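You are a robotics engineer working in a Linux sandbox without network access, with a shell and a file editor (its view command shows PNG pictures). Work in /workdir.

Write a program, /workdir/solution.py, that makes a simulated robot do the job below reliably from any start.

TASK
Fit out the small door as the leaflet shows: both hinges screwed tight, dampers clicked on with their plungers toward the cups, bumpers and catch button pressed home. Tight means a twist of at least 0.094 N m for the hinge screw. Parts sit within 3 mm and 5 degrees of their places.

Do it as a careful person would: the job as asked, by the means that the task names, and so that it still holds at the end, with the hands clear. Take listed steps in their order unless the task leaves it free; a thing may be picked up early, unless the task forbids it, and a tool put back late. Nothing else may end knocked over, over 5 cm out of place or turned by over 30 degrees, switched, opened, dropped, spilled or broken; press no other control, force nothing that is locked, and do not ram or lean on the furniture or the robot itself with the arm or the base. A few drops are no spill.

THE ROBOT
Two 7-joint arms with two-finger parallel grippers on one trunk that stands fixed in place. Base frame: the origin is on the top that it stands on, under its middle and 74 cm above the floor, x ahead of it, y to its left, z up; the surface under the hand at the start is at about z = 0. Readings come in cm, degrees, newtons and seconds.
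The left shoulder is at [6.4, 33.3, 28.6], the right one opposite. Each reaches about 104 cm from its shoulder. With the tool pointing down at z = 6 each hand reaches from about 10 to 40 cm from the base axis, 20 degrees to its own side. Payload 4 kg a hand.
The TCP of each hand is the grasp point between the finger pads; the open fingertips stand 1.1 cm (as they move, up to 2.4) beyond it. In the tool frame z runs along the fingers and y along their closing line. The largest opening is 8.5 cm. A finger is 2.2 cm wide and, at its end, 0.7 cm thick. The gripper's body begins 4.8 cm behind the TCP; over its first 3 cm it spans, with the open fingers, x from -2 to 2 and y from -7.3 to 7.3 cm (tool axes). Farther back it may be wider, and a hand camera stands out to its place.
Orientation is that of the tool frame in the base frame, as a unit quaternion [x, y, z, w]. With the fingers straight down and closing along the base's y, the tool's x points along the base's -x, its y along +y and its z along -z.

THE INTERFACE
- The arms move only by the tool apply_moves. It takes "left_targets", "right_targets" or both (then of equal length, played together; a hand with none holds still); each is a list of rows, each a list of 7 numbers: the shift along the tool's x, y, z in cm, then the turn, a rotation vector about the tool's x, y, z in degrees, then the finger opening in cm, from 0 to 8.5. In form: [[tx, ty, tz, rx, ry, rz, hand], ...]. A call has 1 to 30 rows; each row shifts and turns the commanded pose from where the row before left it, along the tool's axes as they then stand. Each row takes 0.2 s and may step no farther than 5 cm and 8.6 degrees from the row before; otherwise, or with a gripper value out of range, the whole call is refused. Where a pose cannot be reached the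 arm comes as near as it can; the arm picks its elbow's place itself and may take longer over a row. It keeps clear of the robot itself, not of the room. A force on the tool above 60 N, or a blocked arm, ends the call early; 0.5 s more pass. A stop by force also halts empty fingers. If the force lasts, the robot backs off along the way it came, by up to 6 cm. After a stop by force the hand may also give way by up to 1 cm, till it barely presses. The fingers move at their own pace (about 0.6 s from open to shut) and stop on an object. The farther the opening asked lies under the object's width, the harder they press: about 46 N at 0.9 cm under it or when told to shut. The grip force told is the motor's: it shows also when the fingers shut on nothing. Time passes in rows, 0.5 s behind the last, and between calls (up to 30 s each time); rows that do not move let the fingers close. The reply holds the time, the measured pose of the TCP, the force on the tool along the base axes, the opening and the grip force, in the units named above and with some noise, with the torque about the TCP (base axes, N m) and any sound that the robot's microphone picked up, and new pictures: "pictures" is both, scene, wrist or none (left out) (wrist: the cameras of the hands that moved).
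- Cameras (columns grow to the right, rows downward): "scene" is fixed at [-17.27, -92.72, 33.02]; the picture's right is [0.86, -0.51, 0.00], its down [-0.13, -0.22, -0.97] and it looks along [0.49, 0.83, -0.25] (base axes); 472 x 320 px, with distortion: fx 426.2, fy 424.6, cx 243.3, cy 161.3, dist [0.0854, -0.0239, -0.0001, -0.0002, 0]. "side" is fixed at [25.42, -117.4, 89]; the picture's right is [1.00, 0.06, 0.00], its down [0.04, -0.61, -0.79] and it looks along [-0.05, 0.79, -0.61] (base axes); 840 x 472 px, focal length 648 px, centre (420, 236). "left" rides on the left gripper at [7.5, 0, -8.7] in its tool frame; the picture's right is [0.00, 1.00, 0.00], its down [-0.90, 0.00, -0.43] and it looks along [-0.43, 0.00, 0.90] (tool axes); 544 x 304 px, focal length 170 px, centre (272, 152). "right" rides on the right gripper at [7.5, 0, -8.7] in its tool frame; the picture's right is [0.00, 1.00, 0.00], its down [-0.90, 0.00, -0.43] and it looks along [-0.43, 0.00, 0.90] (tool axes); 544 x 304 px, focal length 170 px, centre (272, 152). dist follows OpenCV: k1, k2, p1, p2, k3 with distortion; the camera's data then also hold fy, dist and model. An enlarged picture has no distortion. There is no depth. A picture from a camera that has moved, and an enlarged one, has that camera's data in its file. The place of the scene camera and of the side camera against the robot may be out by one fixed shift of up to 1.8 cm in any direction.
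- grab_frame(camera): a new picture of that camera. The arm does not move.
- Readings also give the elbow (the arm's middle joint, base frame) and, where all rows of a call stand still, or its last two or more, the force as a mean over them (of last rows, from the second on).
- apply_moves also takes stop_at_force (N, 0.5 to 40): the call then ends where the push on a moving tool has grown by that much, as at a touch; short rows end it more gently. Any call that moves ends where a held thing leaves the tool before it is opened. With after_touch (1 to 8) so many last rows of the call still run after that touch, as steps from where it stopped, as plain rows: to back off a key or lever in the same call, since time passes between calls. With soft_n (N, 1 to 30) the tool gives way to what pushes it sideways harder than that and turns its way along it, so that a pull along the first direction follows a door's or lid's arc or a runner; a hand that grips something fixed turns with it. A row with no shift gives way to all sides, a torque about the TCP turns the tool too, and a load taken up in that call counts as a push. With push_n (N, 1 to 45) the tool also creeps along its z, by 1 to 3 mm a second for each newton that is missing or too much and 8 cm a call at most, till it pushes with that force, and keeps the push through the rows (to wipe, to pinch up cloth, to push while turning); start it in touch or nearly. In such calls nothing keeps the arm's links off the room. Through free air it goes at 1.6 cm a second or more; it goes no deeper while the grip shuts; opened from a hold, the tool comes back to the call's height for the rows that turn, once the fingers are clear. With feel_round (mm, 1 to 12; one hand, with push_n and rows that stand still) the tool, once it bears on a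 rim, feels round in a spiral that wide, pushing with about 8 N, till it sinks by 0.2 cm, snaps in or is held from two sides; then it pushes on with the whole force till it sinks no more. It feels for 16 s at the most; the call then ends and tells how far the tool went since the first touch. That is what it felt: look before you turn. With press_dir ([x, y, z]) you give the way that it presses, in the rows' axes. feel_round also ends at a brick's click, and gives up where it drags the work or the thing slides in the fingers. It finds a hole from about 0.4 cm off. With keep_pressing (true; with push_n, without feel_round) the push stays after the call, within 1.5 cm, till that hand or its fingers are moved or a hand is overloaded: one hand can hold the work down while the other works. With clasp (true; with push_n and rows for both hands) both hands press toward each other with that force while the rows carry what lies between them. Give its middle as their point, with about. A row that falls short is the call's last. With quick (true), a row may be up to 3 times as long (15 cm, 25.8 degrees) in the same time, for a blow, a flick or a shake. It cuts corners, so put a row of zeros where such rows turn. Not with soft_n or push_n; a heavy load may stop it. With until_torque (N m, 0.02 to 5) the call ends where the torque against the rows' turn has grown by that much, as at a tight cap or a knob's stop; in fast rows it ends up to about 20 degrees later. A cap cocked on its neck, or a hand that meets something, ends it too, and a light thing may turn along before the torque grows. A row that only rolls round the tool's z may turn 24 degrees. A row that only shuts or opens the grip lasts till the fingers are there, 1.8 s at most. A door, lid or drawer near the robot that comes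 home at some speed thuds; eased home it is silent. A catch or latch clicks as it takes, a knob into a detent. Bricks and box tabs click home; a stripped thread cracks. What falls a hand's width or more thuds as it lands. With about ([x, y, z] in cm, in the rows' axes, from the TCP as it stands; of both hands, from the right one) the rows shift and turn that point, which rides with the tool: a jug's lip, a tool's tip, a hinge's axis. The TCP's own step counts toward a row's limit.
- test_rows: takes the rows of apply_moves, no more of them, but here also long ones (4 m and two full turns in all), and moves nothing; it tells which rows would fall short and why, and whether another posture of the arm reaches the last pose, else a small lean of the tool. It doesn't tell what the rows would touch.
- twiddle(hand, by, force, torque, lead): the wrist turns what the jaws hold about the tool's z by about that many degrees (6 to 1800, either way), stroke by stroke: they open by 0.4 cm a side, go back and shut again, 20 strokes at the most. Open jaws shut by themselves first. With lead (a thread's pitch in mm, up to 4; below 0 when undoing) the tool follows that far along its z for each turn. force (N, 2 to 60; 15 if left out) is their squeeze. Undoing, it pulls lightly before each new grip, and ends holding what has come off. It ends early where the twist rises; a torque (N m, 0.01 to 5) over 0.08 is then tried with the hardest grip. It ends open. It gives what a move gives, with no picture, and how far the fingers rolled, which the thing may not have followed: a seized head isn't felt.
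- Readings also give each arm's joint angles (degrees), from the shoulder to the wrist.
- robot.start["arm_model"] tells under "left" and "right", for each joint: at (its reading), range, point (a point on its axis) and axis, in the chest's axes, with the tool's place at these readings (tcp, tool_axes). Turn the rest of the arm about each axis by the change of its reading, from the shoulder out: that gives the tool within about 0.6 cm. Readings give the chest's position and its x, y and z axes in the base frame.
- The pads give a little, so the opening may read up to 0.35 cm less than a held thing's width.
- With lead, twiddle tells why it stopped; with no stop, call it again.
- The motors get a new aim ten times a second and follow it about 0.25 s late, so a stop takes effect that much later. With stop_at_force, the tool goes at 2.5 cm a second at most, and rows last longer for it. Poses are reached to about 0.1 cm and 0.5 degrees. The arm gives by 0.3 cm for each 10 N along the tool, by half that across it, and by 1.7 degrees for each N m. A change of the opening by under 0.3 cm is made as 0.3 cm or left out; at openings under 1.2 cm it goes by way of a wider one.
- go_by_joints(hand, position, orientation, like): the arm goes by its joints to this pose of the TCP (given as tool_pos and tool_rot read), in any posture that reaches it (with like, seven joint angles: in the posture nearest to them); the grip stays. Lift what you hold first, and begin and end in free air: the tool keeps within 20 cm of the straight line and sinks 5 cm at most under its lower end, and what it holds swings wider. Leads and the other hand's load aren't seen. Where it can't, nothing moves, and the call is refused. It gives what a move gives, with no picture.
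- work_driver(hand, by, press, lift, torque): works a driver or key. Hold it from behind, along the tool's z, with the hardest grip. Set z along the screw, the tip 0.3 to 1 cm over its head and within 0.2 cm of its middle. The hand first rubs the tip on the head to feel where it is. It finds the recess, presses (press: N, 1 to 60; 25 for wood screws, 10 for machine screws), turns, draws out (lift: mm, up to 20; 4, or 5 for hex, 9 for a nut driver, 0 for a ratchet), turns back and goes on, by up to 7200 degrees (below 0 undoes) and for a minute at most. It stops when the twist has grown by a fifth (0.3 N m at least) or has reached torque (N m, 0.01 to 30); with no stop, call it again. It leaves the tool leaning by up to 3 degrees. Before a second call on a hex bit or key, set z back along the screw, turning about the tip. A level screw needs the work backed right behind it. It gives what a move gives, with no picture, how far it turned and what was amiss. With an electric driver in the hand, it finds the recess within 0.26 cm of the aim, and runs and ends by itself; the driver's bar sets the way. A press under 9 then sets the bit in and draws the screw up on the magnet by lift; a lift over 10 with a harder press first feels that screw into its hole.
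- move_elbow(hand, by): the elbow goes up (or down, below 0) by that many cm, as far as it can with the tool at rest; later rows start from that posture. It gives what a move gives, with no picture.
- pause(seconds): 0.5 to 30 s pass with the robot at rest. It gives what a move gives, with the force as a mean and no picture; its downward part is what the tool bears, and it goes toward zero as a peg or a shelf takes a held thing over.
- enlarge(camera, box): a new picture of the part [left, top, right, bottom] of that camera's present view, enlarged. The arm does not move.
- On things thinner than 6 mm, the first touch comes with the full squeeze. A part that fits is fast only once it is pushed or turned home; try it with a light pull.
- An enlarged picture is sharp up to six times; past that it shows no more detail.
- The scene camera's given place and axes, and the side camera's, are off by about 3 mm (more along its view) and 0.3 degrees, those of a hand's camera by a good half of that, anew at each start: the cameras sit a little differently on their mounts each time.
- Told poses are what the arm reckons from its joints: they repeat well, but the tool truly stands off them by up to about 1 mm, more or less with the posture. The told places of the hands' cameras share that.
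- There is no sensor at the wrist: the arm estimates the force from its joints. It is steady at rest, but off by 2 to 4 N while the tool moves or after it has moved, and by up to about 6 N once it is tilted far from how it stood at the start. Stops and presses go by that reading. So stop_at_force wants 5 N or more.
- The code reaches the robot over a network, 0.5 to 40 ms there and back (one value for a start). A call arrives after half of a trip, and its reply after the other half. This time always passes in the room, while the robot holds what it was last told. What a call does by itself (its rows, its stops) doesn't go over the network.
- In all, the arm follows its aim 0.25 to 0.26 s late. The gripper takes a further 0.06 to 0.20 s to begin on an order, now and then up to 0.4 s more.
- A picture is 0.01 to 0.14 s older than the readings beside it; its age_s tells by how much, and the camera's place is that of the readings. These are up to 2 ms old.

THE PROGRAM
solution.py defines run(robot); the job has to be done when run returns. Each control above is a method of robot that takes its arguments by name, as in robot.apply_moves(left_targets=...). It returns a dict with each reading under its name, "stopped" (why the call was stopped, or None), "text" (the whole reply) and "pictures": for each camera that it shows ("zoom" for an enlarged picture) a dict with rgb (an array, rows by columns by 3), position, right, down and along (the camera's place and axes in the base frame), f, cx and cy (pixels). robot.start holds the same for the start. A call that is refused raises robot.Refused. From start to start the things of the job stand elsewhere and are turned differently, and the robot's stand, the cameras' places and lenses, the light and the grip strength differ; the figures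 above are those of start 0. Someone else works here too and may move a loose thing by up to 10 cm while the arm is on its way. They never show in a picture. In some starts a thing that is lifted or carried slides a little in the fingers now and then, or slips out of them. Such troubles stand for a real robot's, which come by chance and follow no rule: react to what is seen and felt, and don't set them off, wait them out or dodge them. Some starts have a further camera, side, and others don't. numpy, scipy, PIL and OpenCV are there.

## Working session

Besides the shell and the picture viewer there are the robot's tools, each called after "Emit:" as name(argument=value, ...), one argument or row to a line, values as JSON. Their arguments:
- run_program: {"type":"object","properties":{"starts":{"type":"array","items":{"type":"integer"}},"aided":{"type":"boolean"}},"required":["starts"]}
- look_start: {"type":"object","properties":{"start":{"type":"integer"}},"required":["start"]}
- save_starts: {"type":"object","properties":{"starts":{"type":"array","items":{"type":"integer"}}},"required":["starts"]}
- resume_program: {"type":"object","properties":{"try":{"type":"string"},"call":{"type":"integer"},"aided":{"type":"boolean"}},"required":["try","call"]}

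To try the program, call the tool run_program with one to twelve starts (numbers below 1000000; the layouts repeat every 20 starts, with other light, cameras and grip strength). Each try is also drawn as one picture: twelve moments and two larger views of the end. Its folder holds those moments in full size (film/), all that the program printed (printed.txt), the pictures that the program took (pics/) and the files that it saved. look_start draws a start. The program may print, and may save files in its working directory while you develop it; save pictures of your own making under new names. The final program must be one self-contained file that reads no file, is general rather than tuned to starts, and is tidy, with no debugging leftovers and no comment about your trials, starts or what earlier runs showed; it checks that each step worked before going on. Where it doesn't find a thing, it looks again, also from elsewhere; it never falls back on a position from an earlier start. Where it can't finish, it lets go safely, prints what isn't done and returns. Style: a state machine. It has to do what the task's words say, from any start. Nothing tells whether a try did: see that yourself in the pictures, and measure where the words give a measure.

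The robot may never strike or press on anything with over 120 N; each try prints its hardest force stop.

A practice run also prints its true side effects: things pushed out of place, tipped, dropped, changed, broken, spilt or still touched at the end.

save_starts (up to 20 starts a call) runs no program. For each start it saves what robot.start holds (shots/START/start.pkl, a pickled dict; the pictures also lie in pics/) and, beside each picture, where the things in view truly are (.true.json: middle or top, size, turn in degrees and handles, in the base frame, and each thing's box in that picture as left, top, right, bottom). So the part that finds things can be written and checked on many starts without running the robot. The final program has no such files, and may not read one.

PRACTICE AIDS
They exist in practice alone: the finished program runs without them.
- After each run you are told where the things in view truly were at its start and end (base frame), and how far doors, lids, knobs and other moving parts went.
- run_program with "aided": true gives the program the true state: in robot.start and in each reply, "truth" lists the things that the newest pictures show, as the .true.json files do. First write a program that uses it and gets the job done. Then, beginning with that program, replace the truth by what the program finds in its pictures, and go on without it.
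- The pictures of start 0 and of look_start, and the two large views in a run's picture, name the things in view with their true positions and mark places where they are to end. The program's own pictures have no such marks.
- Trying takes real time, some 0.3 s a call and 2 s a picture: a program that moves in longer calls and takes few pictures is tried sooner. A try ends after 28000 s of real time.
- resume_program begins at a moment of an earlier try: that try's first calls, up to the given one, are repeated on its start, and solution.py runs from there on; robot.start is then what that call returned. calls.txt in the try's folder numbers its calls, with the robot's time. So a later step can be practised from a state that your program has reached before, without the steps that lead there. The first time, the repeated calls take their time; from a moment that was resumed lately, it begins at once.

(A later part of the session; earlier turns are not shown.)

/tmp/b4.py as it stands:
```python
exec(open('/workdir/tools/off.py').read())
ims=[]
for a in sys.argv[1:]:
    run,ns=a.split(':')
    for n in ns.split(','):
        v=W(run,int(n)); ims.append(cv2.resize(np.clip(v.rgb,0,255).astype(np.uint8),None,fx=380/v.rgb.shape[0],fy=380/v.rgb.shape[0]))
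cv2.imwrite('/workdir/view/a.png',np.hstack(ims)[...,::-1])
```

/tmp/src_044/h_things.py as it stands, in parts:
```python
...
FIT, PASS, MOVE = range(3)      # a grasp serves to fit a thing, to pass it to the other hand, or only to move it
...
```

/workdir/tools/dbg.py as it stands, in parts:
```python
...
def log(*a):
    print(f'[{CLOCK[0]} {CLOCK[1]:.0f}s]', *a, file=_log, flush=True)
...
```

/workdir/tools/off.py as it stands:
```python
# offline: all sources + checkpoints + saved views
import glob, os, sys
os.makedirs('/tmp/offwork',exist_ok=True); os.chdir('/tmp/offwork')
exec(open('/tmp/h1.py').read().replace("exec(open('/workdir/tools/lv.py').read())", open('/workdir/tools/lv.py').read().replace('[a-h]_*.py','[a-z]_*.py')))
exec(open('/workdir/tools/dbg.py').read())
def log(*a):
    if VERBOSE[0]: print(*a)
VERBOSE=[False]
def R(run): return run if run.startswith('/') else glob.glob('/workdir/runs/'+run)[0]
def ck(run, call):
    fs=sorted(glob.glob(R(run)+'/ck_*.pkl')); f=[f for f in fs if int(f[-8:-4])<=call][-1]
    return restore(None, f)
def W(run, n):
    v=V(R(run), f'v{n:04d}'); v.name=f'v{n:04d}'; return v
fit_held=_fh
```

Emit:
run_program(
  starts=[1000,1001,1005,1006,1007,1011,1015,1019],
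)

```text
start 1000: the program ran to its end; ended at 2989 s after 2744 calls; force stops 0; side effects: none; picture: runs/044_start1000/film.png
truly, at the start (base frame, cm): small door middle [30.7, -7.3, 1.0], turned 90.0 degrees; soft-close hinge middle [37.8, 22.1, 2.4], turned -90.0 degrees; soft-close hinge middle [37.8, 13.7, 2.4], turned -90.0 degrees; clip-on damper middle [27.8, 22.1, 3.7], turned -90.0 degrees; clip-on damper middle [27.8, 13.7, 3.7], turned -90.0 degrees; hinge screw middle [21.0, -51.3, 0.3], turned 180.0 degrees; hinge screw middle [16.1, -40.6, 0.3], turned 175.0 degrees; hinge screw middle [17.2, -44.6, 0.3], turned 119.0 degrees; push-in bumper middle [28.1, -47.3, 0.6], turned 173.0 degrees; push-in bumper middle [26.9, -28.1, 0.6], turned -40.0 degrees; catch button middle [28.8, -42.5, 2.3], turned -90.0 degrees; electric cross screwdriver middle [42.9, -37.7, 15.9], turned -104.0 degrees; cross screwdriver middle [41.0, -46.0, 10.1], turned -104.0 degrees; way bar (green end pushed in: it drives in; red: o middle [42.4, -37.5, 10.8], slid to 0.5 (shut -0.5, open 0.5); electric cross screwdriver shaft middle [43.0, -37.6, 5.5], turned to 0.0 degrees (shut 0.0, open 360.0); tool block middle [42.0, -41.7, 3.5], turned -104.0 degrees
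truly, at the end (base frame, cm): small door middle [31.2, -7.5, 1.0], turned 91.0 degrees; soft-close hinge middle [42.7, 1.2, 2.2], turned 91.0 degrees; soft-close hinge middle [43.0, -15.8, 2.2], turned 92.0 degrees; clip-on damper middle [43.6, 1.2, 4.0], turned 91.0 degrees; clip-on damper middle [43.9, -15.8, 4.0], turned 92.0 degrees; push-in bumper middle [22.1, -20.2, 1.8], turned -121.0 degrees; push-in bumper middle [21.8, 4.8, 1.8], turned -99.0 degrees; catch button middle [22.0, -7.7, 1.8], turned -94.0 degrees; cross screwdriver middle [40.9, -46.0, 10.1], turned -103.0 degrees; electric cross screwdriver middle [42.8, -37.6, 15.9], turned -104.0 degrees; way bar (green end pushed in: it drives in; red: o middle [42.4, -37.5, 10.8], slid to 0.5 (shut -0.5, open 0.5); tool block middle [42.0, -41.7, 3.5], turned -103.0 degrees; screw board middle [26.0, -37.6, 1.1], turned -90.0 degrees; electric cross screwdriver shaft middle [42.9, -37.6, 5.5], turned to -8265.7 degrees (shut 0.0, open 360.0)
truly, parts that move: way bar (green end pushed in: it drives in; red: o slides from -5 (shut) to 5 (open) mm: 5 at the start, 5 to 5 on the way, 5 at the end; electric cross screwdriver shaft turns from 0 (shut) to 360 (open) degrees: 0 at the start, -8265.7 to 0 on the way, -8265.7 at the end
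fit: the screw does not take hold
fit: the right arm finds no way
pick: the screw did not come between the fingers
fit: the screw does not take hold
fit: the hinge has moved in its cup
fit: the screw does not take hold
fit: the hinge has moved in its cup
pick: the bumper did not come between the fingers
The door is fitted out.

start 1001: the program ran to its end; ended at 2482 s after 2128 calls; force stops 0; side effects: none; picture: runs/044_start1001/film.png
truly, at the start (base frame, cm): small door middle [31.0, -2.8, 1.0], turned -89.0 degrees; soft-close hinge middle [42.4, 30.7, 2.2], turned -48.0 degrees; soft-close hinge middle [34.7, 18.8, 2.4], turned -92.0 degrees; clip-on damper middle [25.0, 27.6, 3.7], turned -92.0 degrees; clip-on damper middle [24.7, 19.3, 3.7], turned -92.0 degrees; hinge screw middle [21.3, -43.7, 0.3], turned 118.0 degrees; hinge screw middle [17.6, -43.7, 0.3], turned 29.0 degrees; hinge screw middle [18.5, -29.5, 0.3], turned -127.0 degrees; push-in bumper middle [29.1, -23.0, 0.6], turned 47.0 degrees; push-in bumper middle [32.9, -24.3, 0.6], turned 95.0 degrees; catch button middle [36.6, -31.4, 0.6], turned 100.0 degrees; electric cross screwdriver middle [41.5, -32.5, 15.9], turned -72.0 degrees; way bar (green end pushed in: it drives in; red: o middle [41.0, -32.6, 10.8], slid to 0.5 (shut -0.5, open 0.5); cross screwdriver middle [44.3, -40.6, 10.1], turned -72.0 degrees; electric cross screwdriver shaft middle [41.5, -32.4, 5.5], turned to 0.0 degrees (shut 0.0, open 360.0); tool block middle [42.9, -36.4, 3.5], turned -72.0 degrees
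truly, at the end (base frame, cm): small door middle [31.0, -3.0, 1.0], turned -89.0 degrees; soft-close hinge middle [19.3, 5.4, 2.2], turned -89.0 degrees; soft-close hinge middle [19.5, -11.7, 2.2], turned -89.0 degrees; clip-on damper middle [18.6, -11.7, 4.0], turned -88.0 degrees; clip-on damper middle [18.5, 5.4, 4.0], turned -89.0 degrees; hinge screw middle [22.9, 3.0, 1.6], turned -4.0 degrees; hinge screw middle [22.8, 7.8, 1.6], turned 100.0 degrees; hinge screw middle [23.0, -14.0, 1.6], turned -12.0 degrees; push-in bumper middle [40.2, 9.6, 1.8], turned 7.0 degrees; push-in bumper middle [40.5, -15.4, 1.8], turned -100.0 degrees; catch button middle [40.3, -2.9, 1.8], turned -97.0 degrees; cross screwdriver middle [44.2, -40.3, 10.1], turned -72.0 degrees; electric cross screwdriver middle [41.7, -32.5, 15.9], turned -72.0 degrees; way bar (green end pushed in: it drives in; red: o middle [41.2, -32.6, 10.9], slid to 0.5 (shut -0.5, open 0.5); tool block middle [42.9, -36.4, 3.5], turned -72.0 degrees; electric cross screwdriver shaft middle [41.6, -32.4, 5.5], turned to -8450.4 degrees (shut 0.0, open 360.0)
truly, parts that move: way bar (green end pushed in: it drives in; red: o slides from -5 (shut) to 5 (open) mm: 5 at the start, 5 to 5 on the way, 5 at the end; electric cross screwdriver shaft turns from 0 (shut) to 360 (open) degrees: 0 at the start, -8450.4 to 0 on the way, -8450.4 at the end
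fit: the left arm finds no way
fit: the left hand can't get to the place of hinge 1
fit: the hinge slipped out of the fingers
fit: the hinge slipped out of the fingers
pick: the screw slipped out of the fingers
pass over: the bumper slipped out of the fingers
pick: the catch button slipped out of the fingers
seek: the left arm was held up on its way
The door is fitted out.

start 1005: the program ran to its end; ended at 2674 s after 2347 calls; force stops 0; side effects: none; picture: runs/044_start1005/film.png
truly, at the start (base frame, cm): small door middle [36.2, -1.8, 1.0], turned -90.0 degrees; soft-close hinge middle [42.9, 33.4, 2.2], turned -115.0 degrees; soft-close hinge middle [33.7, 25.9, 2.4], turned -107.0 degrees; clip-on damper middle [26.6, 36.9, 3.7], turned -107.0 degrees; clip-on damper middle [24.1, 28.9, 3.7], turned -107.0 degrees; hinge screw middle [17.4, -33.5, 0.3], turned 75.0 degrees; hinge screw middle [21.1, -37.8, 0.3], turned -71.0 degrees; hinge screw middle [22.5, -41.8, 0.3], turned -24.0 degrees; hinge screw middle [18.7, -25.0, 0.3], turned 69.0 degrees; push-in bumper middle [32.4, -26.3, 0.6], turned 171.0 degrees; push-in bumper middle [20.0, -18.7, 0.6], turned -127.0 degrees; catch button middle [27.7, -39.2, 0.8], turned -148.0 degrees; electric cross screwdriver middle [44.6, -24.4, 15.9], turned -104.0 degrees; cross screwdriver middle [42.6, -32.7, 10.1], turned -104.0 degrees; way bar (green end pushed in: it drives in; red: o middle [44.2, -24.3, 10.8], slid to 0.5 (shut -0.5, open 0.5); door leaflet middle [62.6, -0.8, 13.3], turned -90.0 degrees
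truly, at the end (base frame, cm): small door middle [35.4, -2.2, 1.0], turned -93.0 degrees; soft-close hinge middle [24.2, 6.9, 2.1], turned -92.0 degrees; soft-close hinge middle [23.4, -10.1, 2.1], turned -92.0 degrees; clip-on damper middle [26.5, 36.9, 3.7], turned -107.0 degrees; clip-on damper middle [24.0, 28.9, 3.7], turned -107.0 degrees; hinge screw middle [27.0, -7.9, 2.8], turned -75.0 degrees; hinge screw middle [28.3, -18.0, 0.9], turned 54.0 degrees; push-in bumper middle [32.4, -26.3, 0.6], turned 171.0 degrees; push-in bumper middle [20.0, -18.7, 0.6], turned -127.0 degrees; catch button middle [27.7, -39.2, 0.8], turned -148.0 degrees; screw board middle [26.0, -27.5, 1.1], turned -90.0 degrees; way bar (green end pushed in: it drives in; red: o middle [44.2, -24.3, 10.8], slid to 0.5 (shut -0.5, open 0.5); electric cross screwdriver shaft middle [44.7, -24.4, 5.5], turned to 0.0 degrees (shut 0.0, open 360.0); electric cross screwdriver middle [44.6, -24.4, 15.9], turned -104.0 degrees; tool block middle [43.7, -28.5, 3.5], turned -104.0 degrees; cross screwdriver middle [42.6, -32.7, 10.1], turned -104.0 degrees
truly, parts that move: way bar (green end pushed in: it drives in; red: o slides from -5 (shut) to 5 (open) mm: 5 at the start, 5 to 5 on the way, 5 at the end; electric cross screwdriver shaft turns from 0 (shut) to 360 (open) degrees: 0 at the start, 0 to 0 on the way, 0 at the end
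fit: the screw does not take hold
fit: the hinge has moved in its cup
pick: the hinge is not where it was
fit: the screw does not take hold
fit: the hinge has moved in its cup
set down: the screw slipped out of the fingers
set down: the screw slipped out of the fingers
pick: the screw can't be grasped where it seems to be
pick: the screw can't be grasped where it seems to be
pick: the screw can't be grasped where it seems to be
pick: the screw can't be grasped where it seems to be
pick: the screw can't be grasped where it seems to be
Not done: screw 4, screw 1, screw 2, screw 3, damper 1, damper 2, bumper 1, bumper 2, catch button 1

start 1006: the program ran to its end; ended at 2052 s after 1797 calls; force stops 0; side effects: none; picture: runs/044_start1006/film.png
truly, at the start (base frame, cm): small door middle [25.7, -1.2, 1.0], turned -12.0 degrees; soft-close hinge middle [34.8, 33.2, 2.4], turned -79.0 degrees; soft-close hinge middle [36.4, 24.9, 2.4], turned -79.0 degrees; clip-on damper middle [25.0, 31.2, 3.7], turned -79.0 degrees; clip-on damper middle [26.6, 23.0, 3.7], turned -79.0 degrees; hinge screw middle [25.5, -39.0, 0.3], turned -95.0 degrees; hinge screw middle [18.0, -41.5, 0.3], turned -92.0 degrees; push-in bumper middle [28.8, -22.5, 2.3], turned -90.0 degrees; push-in bumper middle [32.1, -31.7, 0.6], turned 101.0 degrees; catch button middle [28.8, -15.7, 0.8], turned -167.0 degrees; electric cross screwdriver middle [43.0, -27.4, 15.9], turned -104.0 degrees; way bar (green end pushed in: it drives in; red: o middle [42.6, -27.2, 10.8], slid to 0.5 (shut -0.5, open 0.5); cross screwdriver middle [41.1, -35.7, 10.1], turned -104.0 degrees; electric cross screwdriver shaft middle [43.1, -27.3, 5.5], turned to 0.0 degrees (shut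 0.0, open 360.0); tool block middle [42.1, -31.4, 3.5], turned -104.0 degrees; door leaflet middle [60.0, -1.1, 13.3], turned -90.0 degrees
truly, at the end (base frame, cm): small door middle [25.8, -1.2, 1.0], turned -12.0 degrees; soft-close hinge middle [15.0, -10.7, 2.2], turned -14.0 degrees; soft-close hinge middle [31.7, -14.4, 2.2], turned -12.0 degrees; clip-on damper middle [31.5, -15.2, 4.0], turned -11.0 degrees; clip-on damper middle [14.8, -11.5, 4.0], turned -14.0 degrees; push-in bumper middle [15.6, 10.5, 1.8], turned -63.0 degrees; push-in bumper middle [40.0, 5.2, 1.8], turned 91.0 degrees; catch button middle [27.8, 7.9, 1.8], turned -105.0 degrees; cross screwdriver middle [41.0, -35.7, 10.1], turned -103.0 degrees; electric cross screwdriver middle [43.0, -27.5, 15.9], turned -104.0 degrees; way bar (green end pushed in: it drives in; red: o middle [42.5, -27.3, 10.9], slid to 0.5 (shut -0.5, open 0.5); tool block middle [42.0, -31.5, 3.5], turned -103.0 degrees; hinge board middle [32.1, 28.4, 1.7], turned -79.0 degrees; screw board middle [26.0, -27.6, 1.1], turned -90.0 degrees; electric cross screwdriver shaft middle [43.0, -27.3, 5.5], turned to -8461.5 degrees (shut 0.0, open 360.0)
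truly, parts that move: way bar (green end pushed in: it drives in; red: o slides from -5 (shut) to 5 (open) mm: 5 at the start, 5 to 5 on the way, 5 at the end; electric cross screwdriver shaft turns from 0 (shut) to 360 (open) degrees: 0 at the start, -8461.5 to 0 on the way, -8461.5 at the end
clear away: the catch button is not where it was
pick: the screw is not where it was
pick: the screw slipped out of the fingers
pass over: the hands find no place to meet
The door is fitted out.

start 1007: the program ran to its end; ended at 2799 s after 2789 calls; force stops 0; side effects: none; picture: runs/044_start1007/film.png
truly, at the start (base frame, cm): small door middle [37.6, 1.4, 1.0], turned -93.0 degrees; soft-close hinge middle [37.8, 34.3, 2.4], turned -89.0 degrees; soft-close hinge middle [37.9, 25.9, 2.4], turned -89.0 degrees; clip-on damper middle [27.8, 34.1, 3.7], turned -89.0 degrees; clip-on damper middle [27.9, 25.7, 3.7], turned -89.0 degrees; hinge screw middle [21.6, -38.7, 0.3], turned 109.0 degrees; hinge screw middle [16.8, -30.2, 0.3], turned -29.0 degrees; hinge screw middle [25.7, -38.2, 0.3], turned -84.0 degrees; hinge screw middle [16.3, -23.7, 0.3], turned -154.0 degrees; push-in bumper middle [28.0, -37.1, 0.6], turned -15.0 degrees; push-in bumper middle [24.4, -17.6, 0.6], turned -136.0 degrees; catch button middle [28.8, -32.5, 2.3], turned -90.0 degrees; electric cross screwdriver middle [42.1, -22.8, 15.9], turned -101.0 degrees; cross screwdriver middle [40.6, -31.2, 10.1], turned -101.0 degrees; way bar (green end pushed in: it drives in; red: o middle [41.7, -22.7, 10.8], slid to 0.5 (shut -0.5, open 0.5); door leaflet middle [62.2, -1.1, 13.3], turned -91.0 degrees
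truly, at the end (base frame, cm): small door middle [37.7, 0.8, 1.0], turned -94.0 degrees; soft-close hinge middle [26.6, 10.1, 2.2], turned -94.0 degrees; soft-close hinge middle [25.5, -6.9, 2.2], turned -93.0 degrees; clip-on damper middle [25.8, 10.2, 4.0], turned -94.0 degrees; clip-on damper middle [24.6, -6.9, 4.0], turned -93.0 degrees; hinge screw middle [30.0, 7.5, 1.6], turned -19.0 degrees; hinge screw middle [29.2, -4.7, 1.6], turned 19.0 degrees; hinge screw middle [28.9, -9.5, 1.6], turned 73.0 degrees; hinge screw middle [30.3, 12.3, 1.6], turned 99.0 degrees; push-in bumper middle [46.1, -12.2, 1.8], turned -62.0 degrees; push-in bumper middle [47.8, 12.7, 1.8], turned 36.0 degrees; catch button middle [46.9, 0.2, 1.8], turned -84.0 degrees; cross screwdriver middle [40.6, -31.2, 10.1], turned -101.0 degrees; electric cross screwdriver middle [42.1, -22.9, 15.9], turned -102.0 degrees; hinge board middle [34.2, 30.0, 1.7], turned -89.0 degrees; screw board middle [26.0, -27.5, 1.1], turned -90.0 degrees
truly, parts that move: way bar (green end pushed in: it drives in; red: o slides from -5 (shut) to 5 (open) mm: 5 at the start, 5 to 5 on the way, 5 at the end; electric cross screwdriver shaft turns from 0 (shut) to 360 (open) degrees: 0 at the start, -8210.9 to 0 on the way, -8210.9 at the end
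pick: the screw did not come between the fingers
fit: the screw does not take hold
pick: the screw did not come between the fingers
pass over: the left arm finds no way
fit: the hinge has moved in its cup
fit: the place of hinge 2 is not to be seen
fit: the hinge does not sit in its cup
pick: the screw did not come between the fingers
fit: the screw does not take hold
fit: the screw does not take hold
The door is fitted out.

start 1011: the program ran to its end; ended at 2491 s after 2405 calls; force stops 0; side effects: none; picture: runs/044_start1011/film.png
truly, at the start (base frame, cm): small door middle [29.8, 0.5, 1.0], turned -83.0 degrees; soft-close hinge middle [31.7, 33.7, 2.4], turned -85.0 degrees; soft-close hinge middle [32.4, 25.3, 2.4], turned -85.0 degrees; clip-on damper middle [21.7, 32.8, 3.7], turned -85.0 degrees; clip-on damper middle [22.5, 24.4, 3.7], turned -85.0 degrees; hinge screw middle [18.5, -21.5, 2.3], turned -90.0 degrees; hinge screw middle [17.8, -40.7, 0.3], turned -153.0 degrees; hinge screw middle [11.4, -40.7, 0.3], turned -147.0 degrees; hinge screw middle [14.0, -24.7, 0.3], turned 112.0 degrees; push-in bumper middle [27.4, -18.4, 0.6], turned 30.0 degrees; push-in bumper middle [20.5, -37.2, 0.6], turned 157.0 degrees; catch button middle [29.8, -23.4, 0.8], turned -174.0 degrees; electric cross screwdriver middle [34.2, -23.4, 15.9], turned -88.0 degrees; cross screwdriver middle [34.7, -31.9, 10.1], turned -88.0 degrees; way bar (green end pushed in: it drives in; red: o middle [33.8, -23.4, 10.8], slid to 0.5 (shut -0.5, open 0.5); electric cross screwdriver shaft middle [34.3, -23.3, 5.5], turned to 0.0 degrees (shut 0.0, open 360.0)
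truly, at the end (base frame, cm): small door middle [30.9, -0.3, 1.0], turned -83.0 degrees; soft-close hinge middle [20.5, -10.3, 2.2], turned -82.0 degrees; soft-close hinge middle [18.3, 6.7, 2.2], turned -85.0 degrees; clip-on damper middle [19.7, -10.4, 4.0], turned -82.0 degrees; clip-on damper middle [17.5, 6.7, 4.0], turned -84.0 degrees; hinge screw middle [21.5, 9.5, 1.6], turned -93.0 degrees; hinge screw middle [22.1, 4.7, 1.6], turned 18.0 degrees; hinge screw middle [23.7, -7.4, 1.6], turned -91.0 degrees; push-in bumper middle [27.4, -18.4, 0.6], turned 30.0 degrees; push-in bumper middle [17.7, -37.1, 0.5], turned 158.0 degrees; catch button middle [29.8, -23.4, 0.8], turned -174.0 degrees; screw board middle [21.0, -27.5, 1.1], turned -90.0 degrees; tool block middle [34.5, -27.6, 3.5], turned -87.0 degrees; cross screwdriver middle [34.7, -31.9, 10.1], turned -87.0 degrees; electric cross screwdriver shaft middle [34.3, -23.3, 5.5], turned to -8220.0 degrees (shut 0.0, open 360.0); way bar (green end pushed in: it drives in; red: o middle [33.6, -23.2, 10.8], slid to 0.5 (shut -0.5, open 0.5)
truly, parts that move: way bar (green end pushed in: it drives in; red: o slides from -5 (shut) to 5 (open) mm: 5 at the start, 5 to 5 on the way, 5 at the end; electric cross screwdriver shaft turns from 0 (shut) to 360 (open) degrees: 0 at the start, -8220 to 0 on the way, -8220 at the end
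fit: the screw does not take hold
fit: the hinge has moved in its cup
pick: the hinge is not where it was
pick: the screw is not where it was
pick: the screw slipped out of the fingers
pass over: the screw slipped out of the fingers
fit: the screw does not stand out of the fingers
fit: the screw does not stand out of the fingers
fit: the screw does not take hold
fit: the screw does not take hold
pick: the bumper did not come between the fingers
pick: the bumper did not come between the fingers
Not done: bumper 1, bumper 2, catch button 1

start 1015: the program ran to its end; ended at 2285 s after 2110 calls; force stops 0; side effects: none; picture: runs/044_start1015/film.png
truly, at the start (base frame, cm): small door middle [20.2, 5.8, 1.0], turned 92.0 degrees; soft-close hinge middle [31.2, 37.5, 2.4], turned -93.0 degrees; soft-close hinge middle [30.8, 29.1, 2.4], turned -93.0 degrees; clip-on damper middle [21.2, 38.1, 3.7], turned -93.0 degrees; clip-on damper middle [20.8, 29.7, 3.7], turned -93.0 degrees; hinge screw middle [11.1, -24.0, 0.3], turned 176.0 degrees; hinge screw middle [13.4, -27.0, 0.3], turned -60.0 degrees; hinge screw middle [11.3, -19.9, 0.3], turned 148.0 degrees; hinge screw middle [18.3, -29.0, 2.3], turned -92.0 degrees; push-in bumper middle [23.8, -23.2, 2.3], turned -92.0 degrees; catch button middle [29.9, -23.6, 0.8], turned 166.0 degrees; electric cross screwdriver middle [35.2, -18.0, 15.9], turned -97.0 degrees; way bar (green end pushed in: it drives in; red: o middle [34.8, -17.9, 10.8], slid to 0.5 (shut -0.5, open 0.5); cross screwdriver middle [34.2, -26.5, 10.1], turned -97.0 degrees; tool block middle [34.8, -22.1, 3.5], turned -97.0 degrees; door leaflet middle [55.6, 0.4, 13.3], turned -85.0 degrees
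truly, at the end (base frame, cm): small door middle [20.9, 5.6, 1.0], turned 90.0 degrees; soft-close hinge middle [32.5, 14.2, 2.2], turned 91.0 degrees; soft-close hinge middle [32.5, -2.9, 2.2], turned 91.0 degrees; clip-on damper middle [33.3, 14.2, 4.0], turned 91.0 degrees; clip-on damper middle [33.4, -2.8, 4.0], turned 91.0 degrees; push-in bumper middle [22.5, 5.7, 2.5], turned 76.0 degrees; catch button middle [29.9, -23.6, 0.8], turned 166.0 degrees; cross screwdriver middle [34.2, -26.5, 10.1], turned -97.0 degrees; hinge board middle [27.4, 33.5, 1.7], turned -93.0 degrees; electric cross screwdriver middle [35.2, -18.0, 15.9], turned -98.0 degrees; way bar (green end pushed in: it drives in; red: o middle [34.7, -17.9, 10.8], slid to 0.5 (shut -0.5, open 0.5)
truly, parts that move: way bar (green end pushed in: it drives in; red: o slides from -5 (shut) to 5 (open) mm: 5 at the start, 5 to 5 on the way, 5 at the end; electric cross screwdriver shaft turns from 0 (shut) to 360 (open) degrees: 0 at the start, -8198.1 to 0 on the way, -8198.1 at the end
fit: the screw does not take hold
Not done: bumper 2, catch button 1

start 1019: the program ran to its end; ended at 2413 s after 2242 calls; force stops 0; side effects: none; picture: runs/044_start1019/film.png
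truly, at the start (base frame, cm): small door middle [30.1, -12.9, 1.0], turned -167.0 degrees; soft-close hinge middle [37.4, 24.8, 2.2], turned -11.0 degrees; soft-close hinge middle [36.5, 12.6, 2.4], turned -90.0 degrees; clip-on damper middle [26.5, 20.9, 3.7], turned -90.0 degrees; clip-on damper middle [26.5, 12.5, 3.7], turned -90.0 degrees; hinge screw middle [16.4, -45.9, 0.3], turned -123.0 degrees; hinge screw middle [15.7, -35.5, 0.3], turned 145.0 degrees; hinge screw middle [19.5, -40.2, 0.3], turned 66.0 degrees; hinge screw middle [22.9, -49.7, 0.3], turned -73.0 degrees; push-in bumper middle [28.8, -32.5, 2.3], turned -90.0 degrees; push-in bumper middle [30.2, -47.1, 0.6], turned 167.0 degrees; catch button middle [35.0, -40.6, 0.8], turned 64.0 degrees; cross screwdriver middle [40.1, -43.5, 10.1], turned -85.0 degrees; door leaflet middle [60.8, -4.3, 13.3], turned -89.0 degrees; electric cross screwdriver middle [39.3, -35.0, 15.9], turned -85.0 degrees; hinge board middle [32.9, 16.8, 1.7], turned -90.0 degrees
truly, at the end (base frame, cm): small door middle [30.4, -12.2, 1.0], turned -169.0 degrees; soft-close hinge middle [36.6, 0.8, 2.2], turned -168.0 degrees; soft-close hinge middle [19.8, -2.5, 2.2], turned -168.0 degrees; clip-on damper middle [31.8, -3.8, 2.9], turned -9.0 degrees; clip-on damper middle [36.4, 1.3, 4.0], turned -168.0 degrees; push-in bumper middle [28.8, -32.5, 2.3], turned -90.0 degrees; push-in bumper middle [30.2, -47.1, 0.6], turned 167.0 degrees; catch button middle [35.0, -40.6, 0.8], turned 64.0 degrees; cross screwdriver middle [40.1, -43.5, 10.1], turned -85.0 degrees; electric cross screwdriver middle [39.1, -35.2, 15.9], turned -85.0 degrees; way bar (green end pushed in: it drives in; red: o middle [38.6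, -35.1, 10.8], slid to 0.5 (shut -0.5, open 0.5); tool block middle [39.6, -39.1, 3.5], turned -85.0 degrees; screw board middle [26.0, -37.5, 1.1], turned -90.0 degrees; electric cross screwdriver shaft middle [39.2, -34.9, 5.5], turned to -8538.3 degrees (shut 0.0, open 360.0)
truly, parts that move: way bar (green end pushed in: it drives in; red: o slides from -5 (shut) to 5 (open) mm: 5 at the start, 5 to 5 on the way, 5 at the end; electric cross screwdriver shaft turns from 0 (shut) to 360 (open) degrees: 0 at the start, -8538.3 to 0 on the way, -8538.3 at the end
survey: the screwdrivers not found
survey: the screwdrivers not found
pick: the screw slipped out of the fingers
pick: the screw slipped out of the fingers
pick: the screw did not come between the fingers
set down: the screw slipped out of the fingers
fit: the screw does not take hold
fit: the screw does not take hold
fit: the screw does not take hold
press: damper 1 does not snap home
fit: the right arm finds no way
retreat: the damper slipped out of the fingers
Not done: damper 1, damper 2, bumper 1, bumper 2, catch button 1
```

```bash
cd /workdir; tools/sm 044; sed -i "s/< '037'/< '044'/; s/<2 else/<4 else/" /tmp/c2.py; python3 /tmp/c2.py | sed 's/ \?\([0-9-]*\);/\1;/2g' | cut -c1-900
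```

```text
044_start1000 calls 2740 snaps 5 tight 4 z 21.96 21.96 21.96 21.94  troubles 521 548 857 1082 1104 1444 1467 2532 
044_start1001 calls 2123 snaps 5 tight 4 z 21.95 21.93 21.92 21.95  troubles 219 221 264 308 805 1494 1941 1943 
044_start1005 calls 2347 snaps 0 tight 0 z  troubles 1058 1079 1193 1499 1521 1802 2265 2314 2322 2331 2339 2347 
044_start1006 calls 1718 snaps 5 tight 4 z 21.91 21.9 21.91 21.92  troubles 267 380 470 1586 
044_start1007 calls 2785 snaps 5 tight 4 z 21.88 21.89 21.87 21.85  troubles 491 720 1050 1097 1125 1219 1334 1532 1819 2004 
044_start1011 calls 2405 snaps 2 tight 4 z 21.91 21.92 21.9 21.92  troubles 521 543 578 692 722 759 1120 1140 1595 1785 2358 2405 
044_start1015 calls 2107 snaps 3 tight 4 z 21.88 21.89 21.89 21.88  troubles 796 
044_start1019 calls 2239 snaps 0 tight 4 z 22.38 22.34 22.34 22.81  troubles 47 93 604 840 1001 1029 1302 1477 1765 2164 2234 2239 
044_start1000 1:f[-0.06 26;5>-4;-2]f[-0.0323;3>0;-3]f[-0.0520;2>3;-3]f[-0.0425;4>-1;-2]fffff | 1: | 1:T[-0.1119;3>-18;-9] | 2:f[20;5>-13;1]T[-0.2421;4>-20;-3] | 3:f[0.0535;3>1;-2]f[-0.0522;2>5;-1]f[-0.0523;2>5;-4]f[-0.0323;2>6;-4]fffff | 3: | 3:f[0.0422;3>0;-1]f[-0.1422;4>3;-3]f[-0.1621;4>6;-2]f[-0.1621;2>7;-2]fffff | 3: | 3:f[-0.0525;2>8;-4]f[-0.0629;2>2;-2]T[-0.0926;2>-20;-8] | 4:f[-0.0624;7>-4;0]f[-0.0619;6>2;1]f[-0.0621;5>7;-1]f[-0.0629;5>8;-0]ffffT[-0.2025;8>-19;-3]
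044_start1001 1:T[-0.07 24;7>-18;-6] | 2:T[-0.0624;6>-20;-6] | 3:f[-0.0921;3>6;-2]T[-0.0918;5>-20;-5] | 4:f[-0.1020;5>-7;-1]T[-0.1026;5>-21;-3]
044_start1005 1:f[-0.01 30;9>5;1]f[-0.0424;7>7;-0]f[-0.0424;8>-1;0]f[-0.0322;4>-7;0]T[-0.0523;8>-17;-4] | 2:f[-0.0326;9>-7;2]f[-0.0424;6>0;1]f[-0.0424;6>-2;2]f[-0.1514;3>12;1]ffffT[-0.2619;8>-18;-3] | 3:f[-0.1530;7>5;1]f[-0.0431;7>-12;2]f[-0.0521;8>0;1]f[-0.2313;7>-5;1]fffff | 3: | 3:f[-0.0329;9>4;-1]f[-0.0619;7>6;-0]f[-0.0522;5>4;-1]f[-0.0828;6>5;-1]fffff | 3: | 3:f[-0.0525;4>2;0]f[-0.0719;5>-3;0]T[-0.0828;7>-20;-4]
044_start1006 1:f[-0.08 22;7>-6;0]f[-0.1016;7>2;0]T[-0.2223;6>-19;-5] | 2:T[-0.1218;6>-19;-6] | 3:T[-0.0822;5>-18;-4] | 4:T[-0.0624;6>-18;-6]
044_start1007 1:T[-0.08 23;9>-18;-5] | 2:f[-0.1332;9>0;0]f[-0.1324;9>-4;1]f[-0.1323;7>5;1]f[-0.1323;7>-7;1]fffff | 2:f[-0.0129;9>-8;0]f[-0.0316;7>4;1]f[-0.0225;7>4;0]f[-0.0226;7>7;-0]ffT[-0.2520;7>-20;-5] | 3: | 3:f[-0.0921;7>-5;1]T[-0.1125;6>-19;-5] | 4:f[-0.0723;6>4;-0]f[-0.0828;7>4;0]f[-0.0818;4>4;-1]f[-0.2216;3>2;0]fffff | 4:f[-0.0327;8>-3;-0]f[-0.0619;4>2;0]f[-0.0424;4>7;-1]f[-0.0619;6>3;-1]fffff | 4:T[-0.0723;7>-17;-3]
044_start1011 1:f[-0.21 24;6>3;-0]f[-0.2322;5>-1;-0]f[-0.2017;7>5;1]f[-0.2223;5>4;-1]fffff | 1: | 1:T[-0.2025;5>-18;-4] | 2:f[-0.0823;6>4;-1]T[-0.0619;6>-19;-5] | 3: | 3: | 3:f[0.0232;10>6;0]f[-0.0523;7>7;-2]f[-0.0519;6>6;-0]f[-0.0530;6>5;0]T[-0.0618;8>-16;-3] | 4:f[-0.0624;6>5;-1]f[-0.0719;6>4;0]f[-0.1017;3>6;0]f[-0.1522;9>7;-0]fffff | 4:f[-0.0625;7>3;-2]f[-0.0927;8>3;0]f[-0.0719;6>3;-0]f[-0.1216;9>-7;-0]fffff | 4:f[-0.0625;7>4;-2]f[-0.0818;8>1;-2]f[-0.1224;6>-4;-0]f[-0.1217;6>-2;-1]ffffT[-0.2322;8>-16;-6]
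044_start1015 1:f[-0.07 25;8>-4;1]T[-0.0619;3>-19;-6] | 2:f[-0.1431;6>2;-0]T[-0.1621;4>-19;-6] | 3:f[-0.0129;4>4;-1]f[-0.0125;5>5;-1]f[-0.0127;4>3;-1]f[-0.0125;4>4;-1]fffff | 3:f[-0.1021;4>-1;-1]f[-0.1225;3>-5;-1]T[-0.1520;6>-18;-3] | 4:T[-0.0921;3>-22;-4]
044_start1019 1:T[-0.09 22;1>-19;-10] | 2:f[0.0823;5>-4;-0]f[-0.1025;5>5;0]f[-0.1720;2>7;-1]f[-0.1926;4>13;1]T[-0.1917;5>-19;-4] | 3:f[-0.0624;5>-6;-3]T[-0.0718;2>-19;-8] | 4:f[-0.0625;5>-5;-2]f[-0.0927;6>5;0]f[-0.0918;6>6;0]f[-0.0818;2>8;-2]fffff | 4:f[-0.2223;6>-6;-0]f[-0.2025;5>2;-0]f[-0.2025;5>7;-1]f[-0.1016;5>3;-2]fffff | 4:f[0.0016;4>-3;-2]f[-0.0622;4>7;-2]f[-0.0620;4>2;-2]f[-0.0722;5>7;-1]fffff | 4:f[-0.2817;6>-2;-1]f[-0.2916;4>4;-2]f[-0.2817;4>-5;-2]f[-0.2718;3>10;-1]T[14;4>-21;-1]
```

```bash
cd /workdir && W=200 tools/lg 044_start1000 895 1125 | grep -v "= tug\|= sink" | sed 's/feel right/f/; s/feel left/f/; s/^\[\([0-9]*\) [0-9]*s\]/\1/' | cut -c1-135 | head -64; ls runs/044_start1000/v1[01]*.png runs/044_start1000/v09*.png | xargs -n1 basename | tr '\n' ' '
```

```text
896 = fit_offered (screw80@[31.15 0.1 2.38]y120.4t80.0 [32.92 3.93 10.9 ]y66.3t64.9 (v0893 v0896) .) -> ([32.93 3.74 10.92]y66.8t64.7 0
903 f [33.78 2.3 11.72] -> None | (-8,3,-6;-1) (-3,0,-0;-2) (6,1,6;-0) (-3,1,-6;-1) (3,-0,1;-1)
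904 grip right 0.88 [ 2.8 -3.2 -1.3]
909 STATE FIT screw 3
916 = fit_seated_hinge (v0916 [39.15 1.43 2.15]y0.9t0.0 ) -> ([38.69 1.52 2.15]y-6.7t0.0 0.37)
925 f [34.93 -0.45 5.2 ] -> 0.13 | (1,0,-8;-2) (1,-2,-2;-2) (1,-3,4;0) (2,-2,19;3) (2,-2,-2;1)
930 = held (v0930) shift [ 0.01 -0.01 0.13] turn [1.26 1.31 0. ] score 0.71
941 f [38.41 -0.81 5.32] -> 0.05 | (0,3,8;-3) (2,-1,4;-3) (2,1,19;-1) (3,1,35;3) (1,-7,3;-4)
945 f [38.41 -0.81 5.74] -> None | (1,-4,-4;-4) (1,8,-3;-4) (1,-5,0;-3) (1,-2,1;-2)
953 f [38.41 -0.81 5.32] -> 0.03 | (-5,0,3;-2) (-6,0,5;-3) (-5,1,19;0) (-4,2,33;4) (-5,3,7;-3)
959 f [38.66 -1.02 5.32] -> -0.05 | (-14,2,-2;-2) (-12,1,8;-2) (-10,3,13;0) (-9,4,22;2) (-8,-6,1;-2)
963 f [38.66 -1.02 5.64] -> None | (6,4,-2;-4) (1,2,1;-4) (1,3,4;-2) (1,3,5;-1)
971 f [38.66 -1.02 5.32] -> -0.05 | (2,3,1;-1) (1,1,5;-2) (-0,1,9;-0) (-0,2,24;2) (-0,2,-2;-2)
976 f [38.73 -1.09 5.32] -> -0.05 | (-2,2,7;-2) (-2,2,15;0) (-2,2,23;2) (-2,2,-2;-2)
980 f [38.73 -1.09 5.64] -> None | (-0,-0,1;-2) (-1,2,3;-2) (2,2,3;-3) (1,3,5;-4)
989 f [38.73 -1.09 5.32] -> -0.02 | (3,2,7;-2) (2,2,8;-2) (1,2,16;1) (1,2,29;3) (-4,-1,3;-3)
994 f [38.59 -0.94 5.32] -> -0.03 | (4,1,5;-1) (4,1,14;0) (4,1,23;2) (4,2,-2;-2)
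998 f [38.59 -0.94 5.66] -> None | (1,1,0;-2) (-3,1,5;-3) (-4,-1,7;-3) (-3,2,6;-4)
1006 f [38.59 -0.94 5.32] -> -0.06 | (-3,-2,7;-2) (-2,-3,1;-2) (-2,-1,8;-0) (-1,0,23;3) (-1,0,-2;-1)
1011 f [38.76 -0.99 5.32] -> -0.04 | (-2,-2,10;1) (-1,-1,20;1) (-1,-1,30;5) (-1,0,-2;-2)
1015 f [38.76 -0.99 5.65] -> None | (-1,-2,3;-1) (3,-3,-2;-2) (4,-1,4;-3) (1,-2,5;-2)
1023 f [38.76 -0.99 5.32] -> -0.03 | (2,0,-1;-2) (-0,-1,4;-2) (1,-2,12;0) (1,-1,27;3) (-0,0,5;-0)
1028 f [38.57 -1.04 5.32] -> -0.04 | (-2,-2,5;0) (-2,-5,14;2) (-2,-5,23;4) (-2,-5,-2;-1)
1032 f [38.57 -1.04 5.65] -> None | (-2,-4,0;-2) (-4,4,1;-1) (7,5,6;-1) (7,5,7;-2)
1041 f [38.57 -1.04 5.32] -> -0.05 | (-5,3,1;-0) (-4,4,-1;0) (-3,4,12;2) (-3,3,26;6) (-3,-5,0;0)
1045 f [38.69 -0.92 5.32] -> -0.04 | (-2,-4,10;1) (-2,-3,20;4) (-2,-3,-2;-1)
1049 f [38.69 -0.92 5.65] -> None | (-2,6,-2;-2) (3,3,-4;-3) (8,5,1;-2) (3,-7,2;-2)
1057 f [38.69 -0.92 5.32] -> -0.05 | (-7,3,5;-3) (-7,1,-1;-3) (-4,2,10;-0) (-4,3,25;2) (-4,3,-2;-2)
1061 f [38.63 -1.11 5.32] -> -0.04 | (-2,1,10;0) (-2,1,20;2) (-2,1,-2;-2)
1065 f [38.63 -1.11 5.65] -> None | (-2,1,0;-3) (-0,0,0;-3) (1,3,2;-4) (-1,2,1;-4)
1073 f [38.63 -1.11 5.32] -> -0.03 | (1,1,8;-4) (2,4,1;-4) (4,5,12;-2) (4,4,27;0) (2,3,-2;-4)
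1078 f [38.83 -1.06 5.32] -> -0.05 | (-4,0,4;-1) (-3,0,13;0) (-2,0,22;2) (-1,0,-2;-2)
1082 f [38.83 -1.06 5.64] -> None | (0,0,-9;-4) (2,0,2;-3) (5,-5,7;-2) (3,-3,-3;-2)
1082 TROUBLE the screw does not take hold
1082 STATE FIT screw 3
1089 = fit_seated_hinge (v1089 [38.69 1.52 2.15]y-6.7t0.0 ) -> ([38.22 1.61 2.15]y-5.5t0.0 0.10)
1094 = fit_seated_hinge (v1094 [38.69 1.52 2.15]y-6.7t0.0 ) -> ([38.27 1.74 2.15]y-15.0t0.0 0.08)
1099 = fit_door (v1099 [30.6 -7.22 1.9 ]y90.4t0.0 ) -> [30.55 -7.34 1.9 ]y92.9t0.0
1104 = fit_seated_hinge (v1104 [38.24 1.74 2.15]y-4.2t0.0 ) -> ([38.21 1.62 2.15]y-6.2t0.0 0.10)
1104 TROUBLE the hinge has moved in its cup
1104 STATE SET_DOWN hinge 2
1116 f [29.19 -0.35 5.32] -> -0.03 | (3,0,-4;-2) (1,2,-1;-2) (2,2,3;-1) (2,2,21;3) (1,2,-2;-2)
1118 STATE SEEK hinge 2
v0916.png v0930.png v1089.png v1094.png v1099.png v1104.png v1125.png v1129.png v1134.png v1138.png v1144.png v1176.png v1180.png v1190.png 
```

```bash
cd /workdir && python3 /tmp/b4.py 044_start1000:916,930,1089,1104,1129; W=200 tools/lg 044_start1000 300 560 | grep "seated\|STATE FIT" | cut -c1-130
```

```text
[325 447s] = fit_seated_hinge (v0325 [38.73 1.4 2.15]y0.4t0.0 ()) -> ([38.76 1.46 2.15]y0.9t0.0 0.40)
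[348 472s] STATE FIT screw 1
[355 476s] = fit_seated_hinge (v0355 [ 38.88 -15.45 2.15]y0.5t0.0 ) -> ([ 38.88 -15.67 2.15]y1.2t0.0 0.41)
[521 602s] STATE FIT screw 1
[527 610s] = fit_seated_hinge (v0527 [ 38.88 -15.67 2.15]y1.2t0.0 ) -> ([ 39.25 -15.67 2.15]y-0.4t0.0 0.39)
[548 630s] = fit_seated_hinge (v0548 [ 39.25 -15.67 2.15]y-0.4t0.0 ) -> ([ 39.22 -15.7 2.15]y0.2t0.0 0.42)
```

View /workdir/view/a.png

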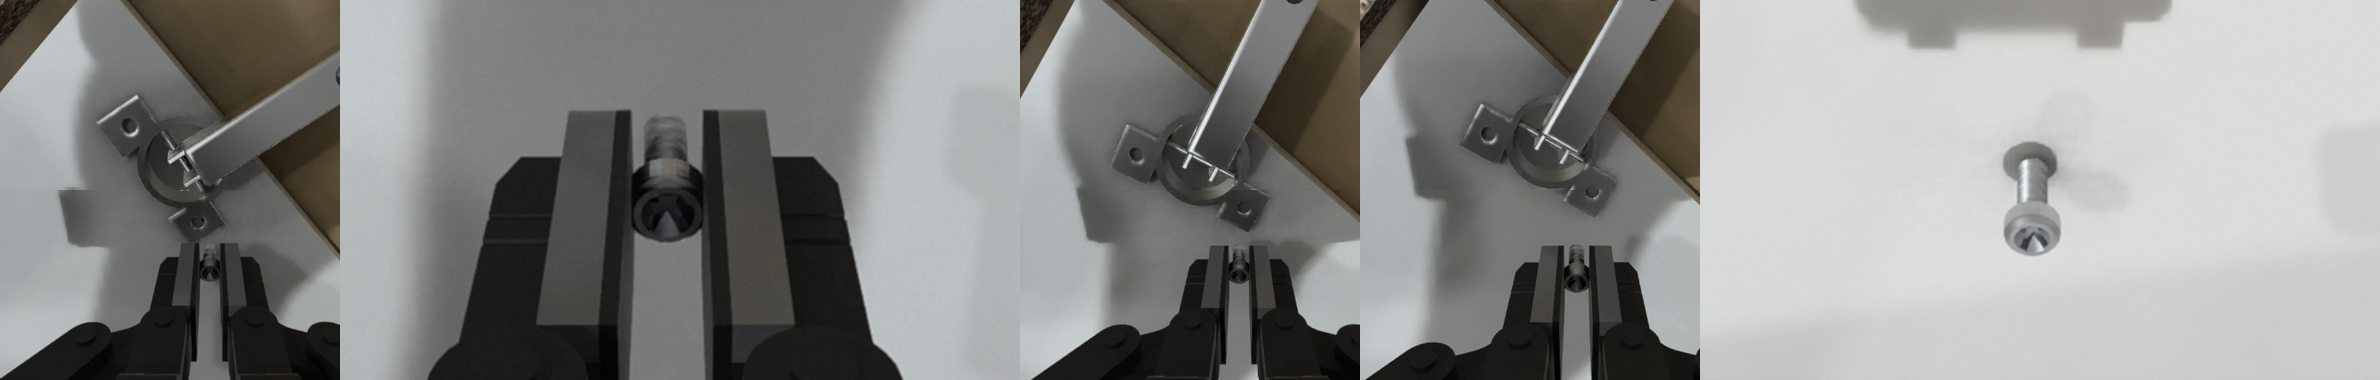

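```bash
cd /workdir && cat > /tmp/c5.py <<'EOF'
import glob,re
for f in sorted(glob.glob('/workdir/runs/044_*/log.txt')):
    L=open(f).read().split('\n')
    for i,l in enumerate(L):
        if 'does not take hold' in l:
            j=i
            while 'STATE FIT' not in L[j]: j-=1
            pre=[x for x in L[j:i] if 'seated' in x][-1].split('->')[1]; preh=[x for x in L[j:i] if '= held' in x][-1].split('turn')[1]
            lean=[x for x in L[j:i] if '= sink' in x][0].split(']')[-1]
            k=i+2
            while k<len(L)-1 and 'STATE' not in L[k]: k+=1
            post=[x for x in L[i:k] if 'seated' in x]; posth=[x for x in L[i:k] if '= held' in x]
            print(f.split('/')[3][9:],l.split()[0],L[j].split()[4:6],re.sub(r' +',' ',pre.replace('2.15]','').replace('t0.0','')),lean,'=>',re.sub(r' +',' ',post[0].split('->')[1].replace('2.15]','').replace('t0.0','')) if post else '', re.sub(r' +',' ',posth[0].split('shift')[1]) if posth else '')
EOF
python3 /tmp/c5.py; W=200 tools/lg 044_start1015 600 800 | grep -v "= tug\|= sink" | sed 's/feel right/f/; s/feel left/f/; s/^\[\([0-9]*\) [0-9]*s\]/\1/' | cut -c1-125 | grep -A14 "STATE FIT"| head -18
```

```text
1000 [521 ['screw', '1']  ([ 38.88 -15.67 y1.2 0.41) y41.2t158.0 =>  ([ 39.25 -15.67 y-0.4 0.39)  [-0.11 0.04 -0. ] turn [ 2.11 18.44 -0. ] score 0.44
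1000 [1082 ['screw', '3']  ([38.69 1.52 y-6.7 0.37) y43.3t178.2 =>  ([38.22 1.61 y-5.5 0.10) 
1000 [1444 ['screw', '3']  ([38.24 1.45 y3.6 0.40) y63.8t178.5 =>  ([38.56 1.5 y2.2 0.08) 
1005 [1058 ['screw', '3']  ([ 27.98 -10.29 y-172.0 0.35) y58.1t177.7 =>  ([ 28.37 -10.39 y-178.4 0.11) 
1005 [1499 ['screw', '3']  ([ 28.36 -10.48 y-178.4 0.33) y-108.7t179.0 =>  ([ 27.44 -10.11 y174.9 0.08) 
1007 [720 ['screw', '2']  ([29.81 10.41 y178.1 0.40) y-51.8t179.4 =>  ([30.16 10.82 y174.0 0.44)  [-0.13 -0. -0.36] turn [ 3.44 -7.52 0.03] score 0.42
1007 [1819 ['screw', '4']  ([29.72 -6.55 y175.8 0.33) y-53.9t179.2 =>  ([29.87 -6.84 y178.8 0.39)  [ 0.17 -0. -0.23] turn [-0.04 0.67 -0.01] score 0.57
1007 [2004 ['screw', '4']  ([29.87 -6.84 y178.8 0.39) y-70.9t178.6 =>  
1011 [521 ['screw', '1']  ([20.52 7.96 y-172.7 0.43) y-112.4t178.7 =>  ([20.33 8.33 y-170.8 0.06) 
1011 [1595 ['screw', '4']  ([23.46 -9.11 y-173.5 0.31) y-43.3t179.0 =>  ([23.56 -9.54 y-172.2 0.33)  [ 0.04 -0. -0.22] turn [0.09 0.87 0.05] score 0.72
1011 [1785 ['screw', '4']  ([23.56 -9.54 y-172.2 0.33) y-41.9t178.3 =>  
1015 [796 ['screw', '3']  ([27.92 14.41 y4.8 0.32) y54.9t178.9 =>  ([28.65 14.36 y-6.5 0.34)  [-0.03 -0. -0.1 ] turn [-1.77 3.07 -0. ] score 0.62
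1019 [1302 ['screw', '4']  ([20.44 -6.47 y102.1 0.40) y-147.9t178.5 =>  ([20.3 -6.47 y103.7 0.39)  [-0.02 -0. -0.06] turn [-0.43 -0.48 0.01] score 0.43
1019 [1477 ['screw', '4']  ([20.3 -6.47 y103.7 0.39) y-146.3t178.9 =>  
1019 [1765 ['screw', '4']  ([20.07 -5.81 y95.6 0.34) y25.6t178.5 =>  ([20.29 -5.73 y101.7 0.41)  [-0.27 -0. -0.06] turn [0.81 0.13 0. ] score 0.63
620 STATE FIT screw 3
627 = fit_seated_hinge (v0627 [27.85 14.71 2.15]y2.7t0.0 ) -> ([27.92 14.41 2.15]y4.8t0.0 0.32)
637 f [24.63 11.73 5.2 ] -> 0.10 | (-0,3,7;-1) (1,2,3;0) (1,3,18;2) (1,3,32;6) (2,3,-2;0)
642 = held (v0642) shift [-0.07 -0.02 0.1 ] turn [0.38 1.07 0.02] score 0.65
653 f [28.18 12.1 5.3 ] -> -0.01 | (-1,4,7;-1) (-0,-2,3;-0) (1,-2,14;2) (1,-1,29;4) (1,-1,-2;-0)
657 f [28.18 12.1 5.66] -> None | (-0,-2,-2;-1) (1,-3,3;-1) (2,-2,2;-1) (1,-3,4;-1)
665 f [28.18 12.1 5.3 ] -> -0.01 | (1,2,8;0) (4,-4,1;0) (5,-2,14;2) (5,-2,29;5) (4,-6,5;0)
670 f [28.11 12.08 5.3 ] -> -0.01 | (1,-4,5;1) (1,-4,15;3) (2,-3,25;5) (2,-3,-2;1)
674 f [28.11 12.08 5.66] -> None | (1,0,-1;0) (-0,1,1;-0) (-1,1,3;-1) (-0,3,5;-1)
682 f [28.11 12.08 5.3 ] -> -0.02 | (-1,-1,3;0) (-5,-1,7;0) (-1,1,13;4) (-1,2,28;5) (1,-3,-1;0)
687 f [28.2 12.02 5.3 ] -> -0.01 | (7,0,9;-0) (8,0,18;2) (8,1,27;4) (8,0,-2;0)
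691 f [28.2 12.02 5.66] -> None | (-2,1,-2;-1) (-3,0,-2;-1) (-2,-2,1;-1) (-2,-1,3;-1)
700 f [28.2 12.02 5.3 ] -> -0.03 | (-5,1,8;-1) (-8,4,8;-1) (-3,6,16;1) (-2,7,29;4) (-5,0,4;-2)
705 f [28.03 12.13 5.3 ] -> -0.01 | (-3,4,6;0) (-3,1,16;2) (-2,-0,25;4) (-2,-0,-2;0)
709 f [28.03 12.13 5.66] -> None | (-1,1,-3;-1) (-5,-3,3;-1) (-3,-1,3;-1) (-4,1,4;-1)
--
796 STATE FIT screw 3
```

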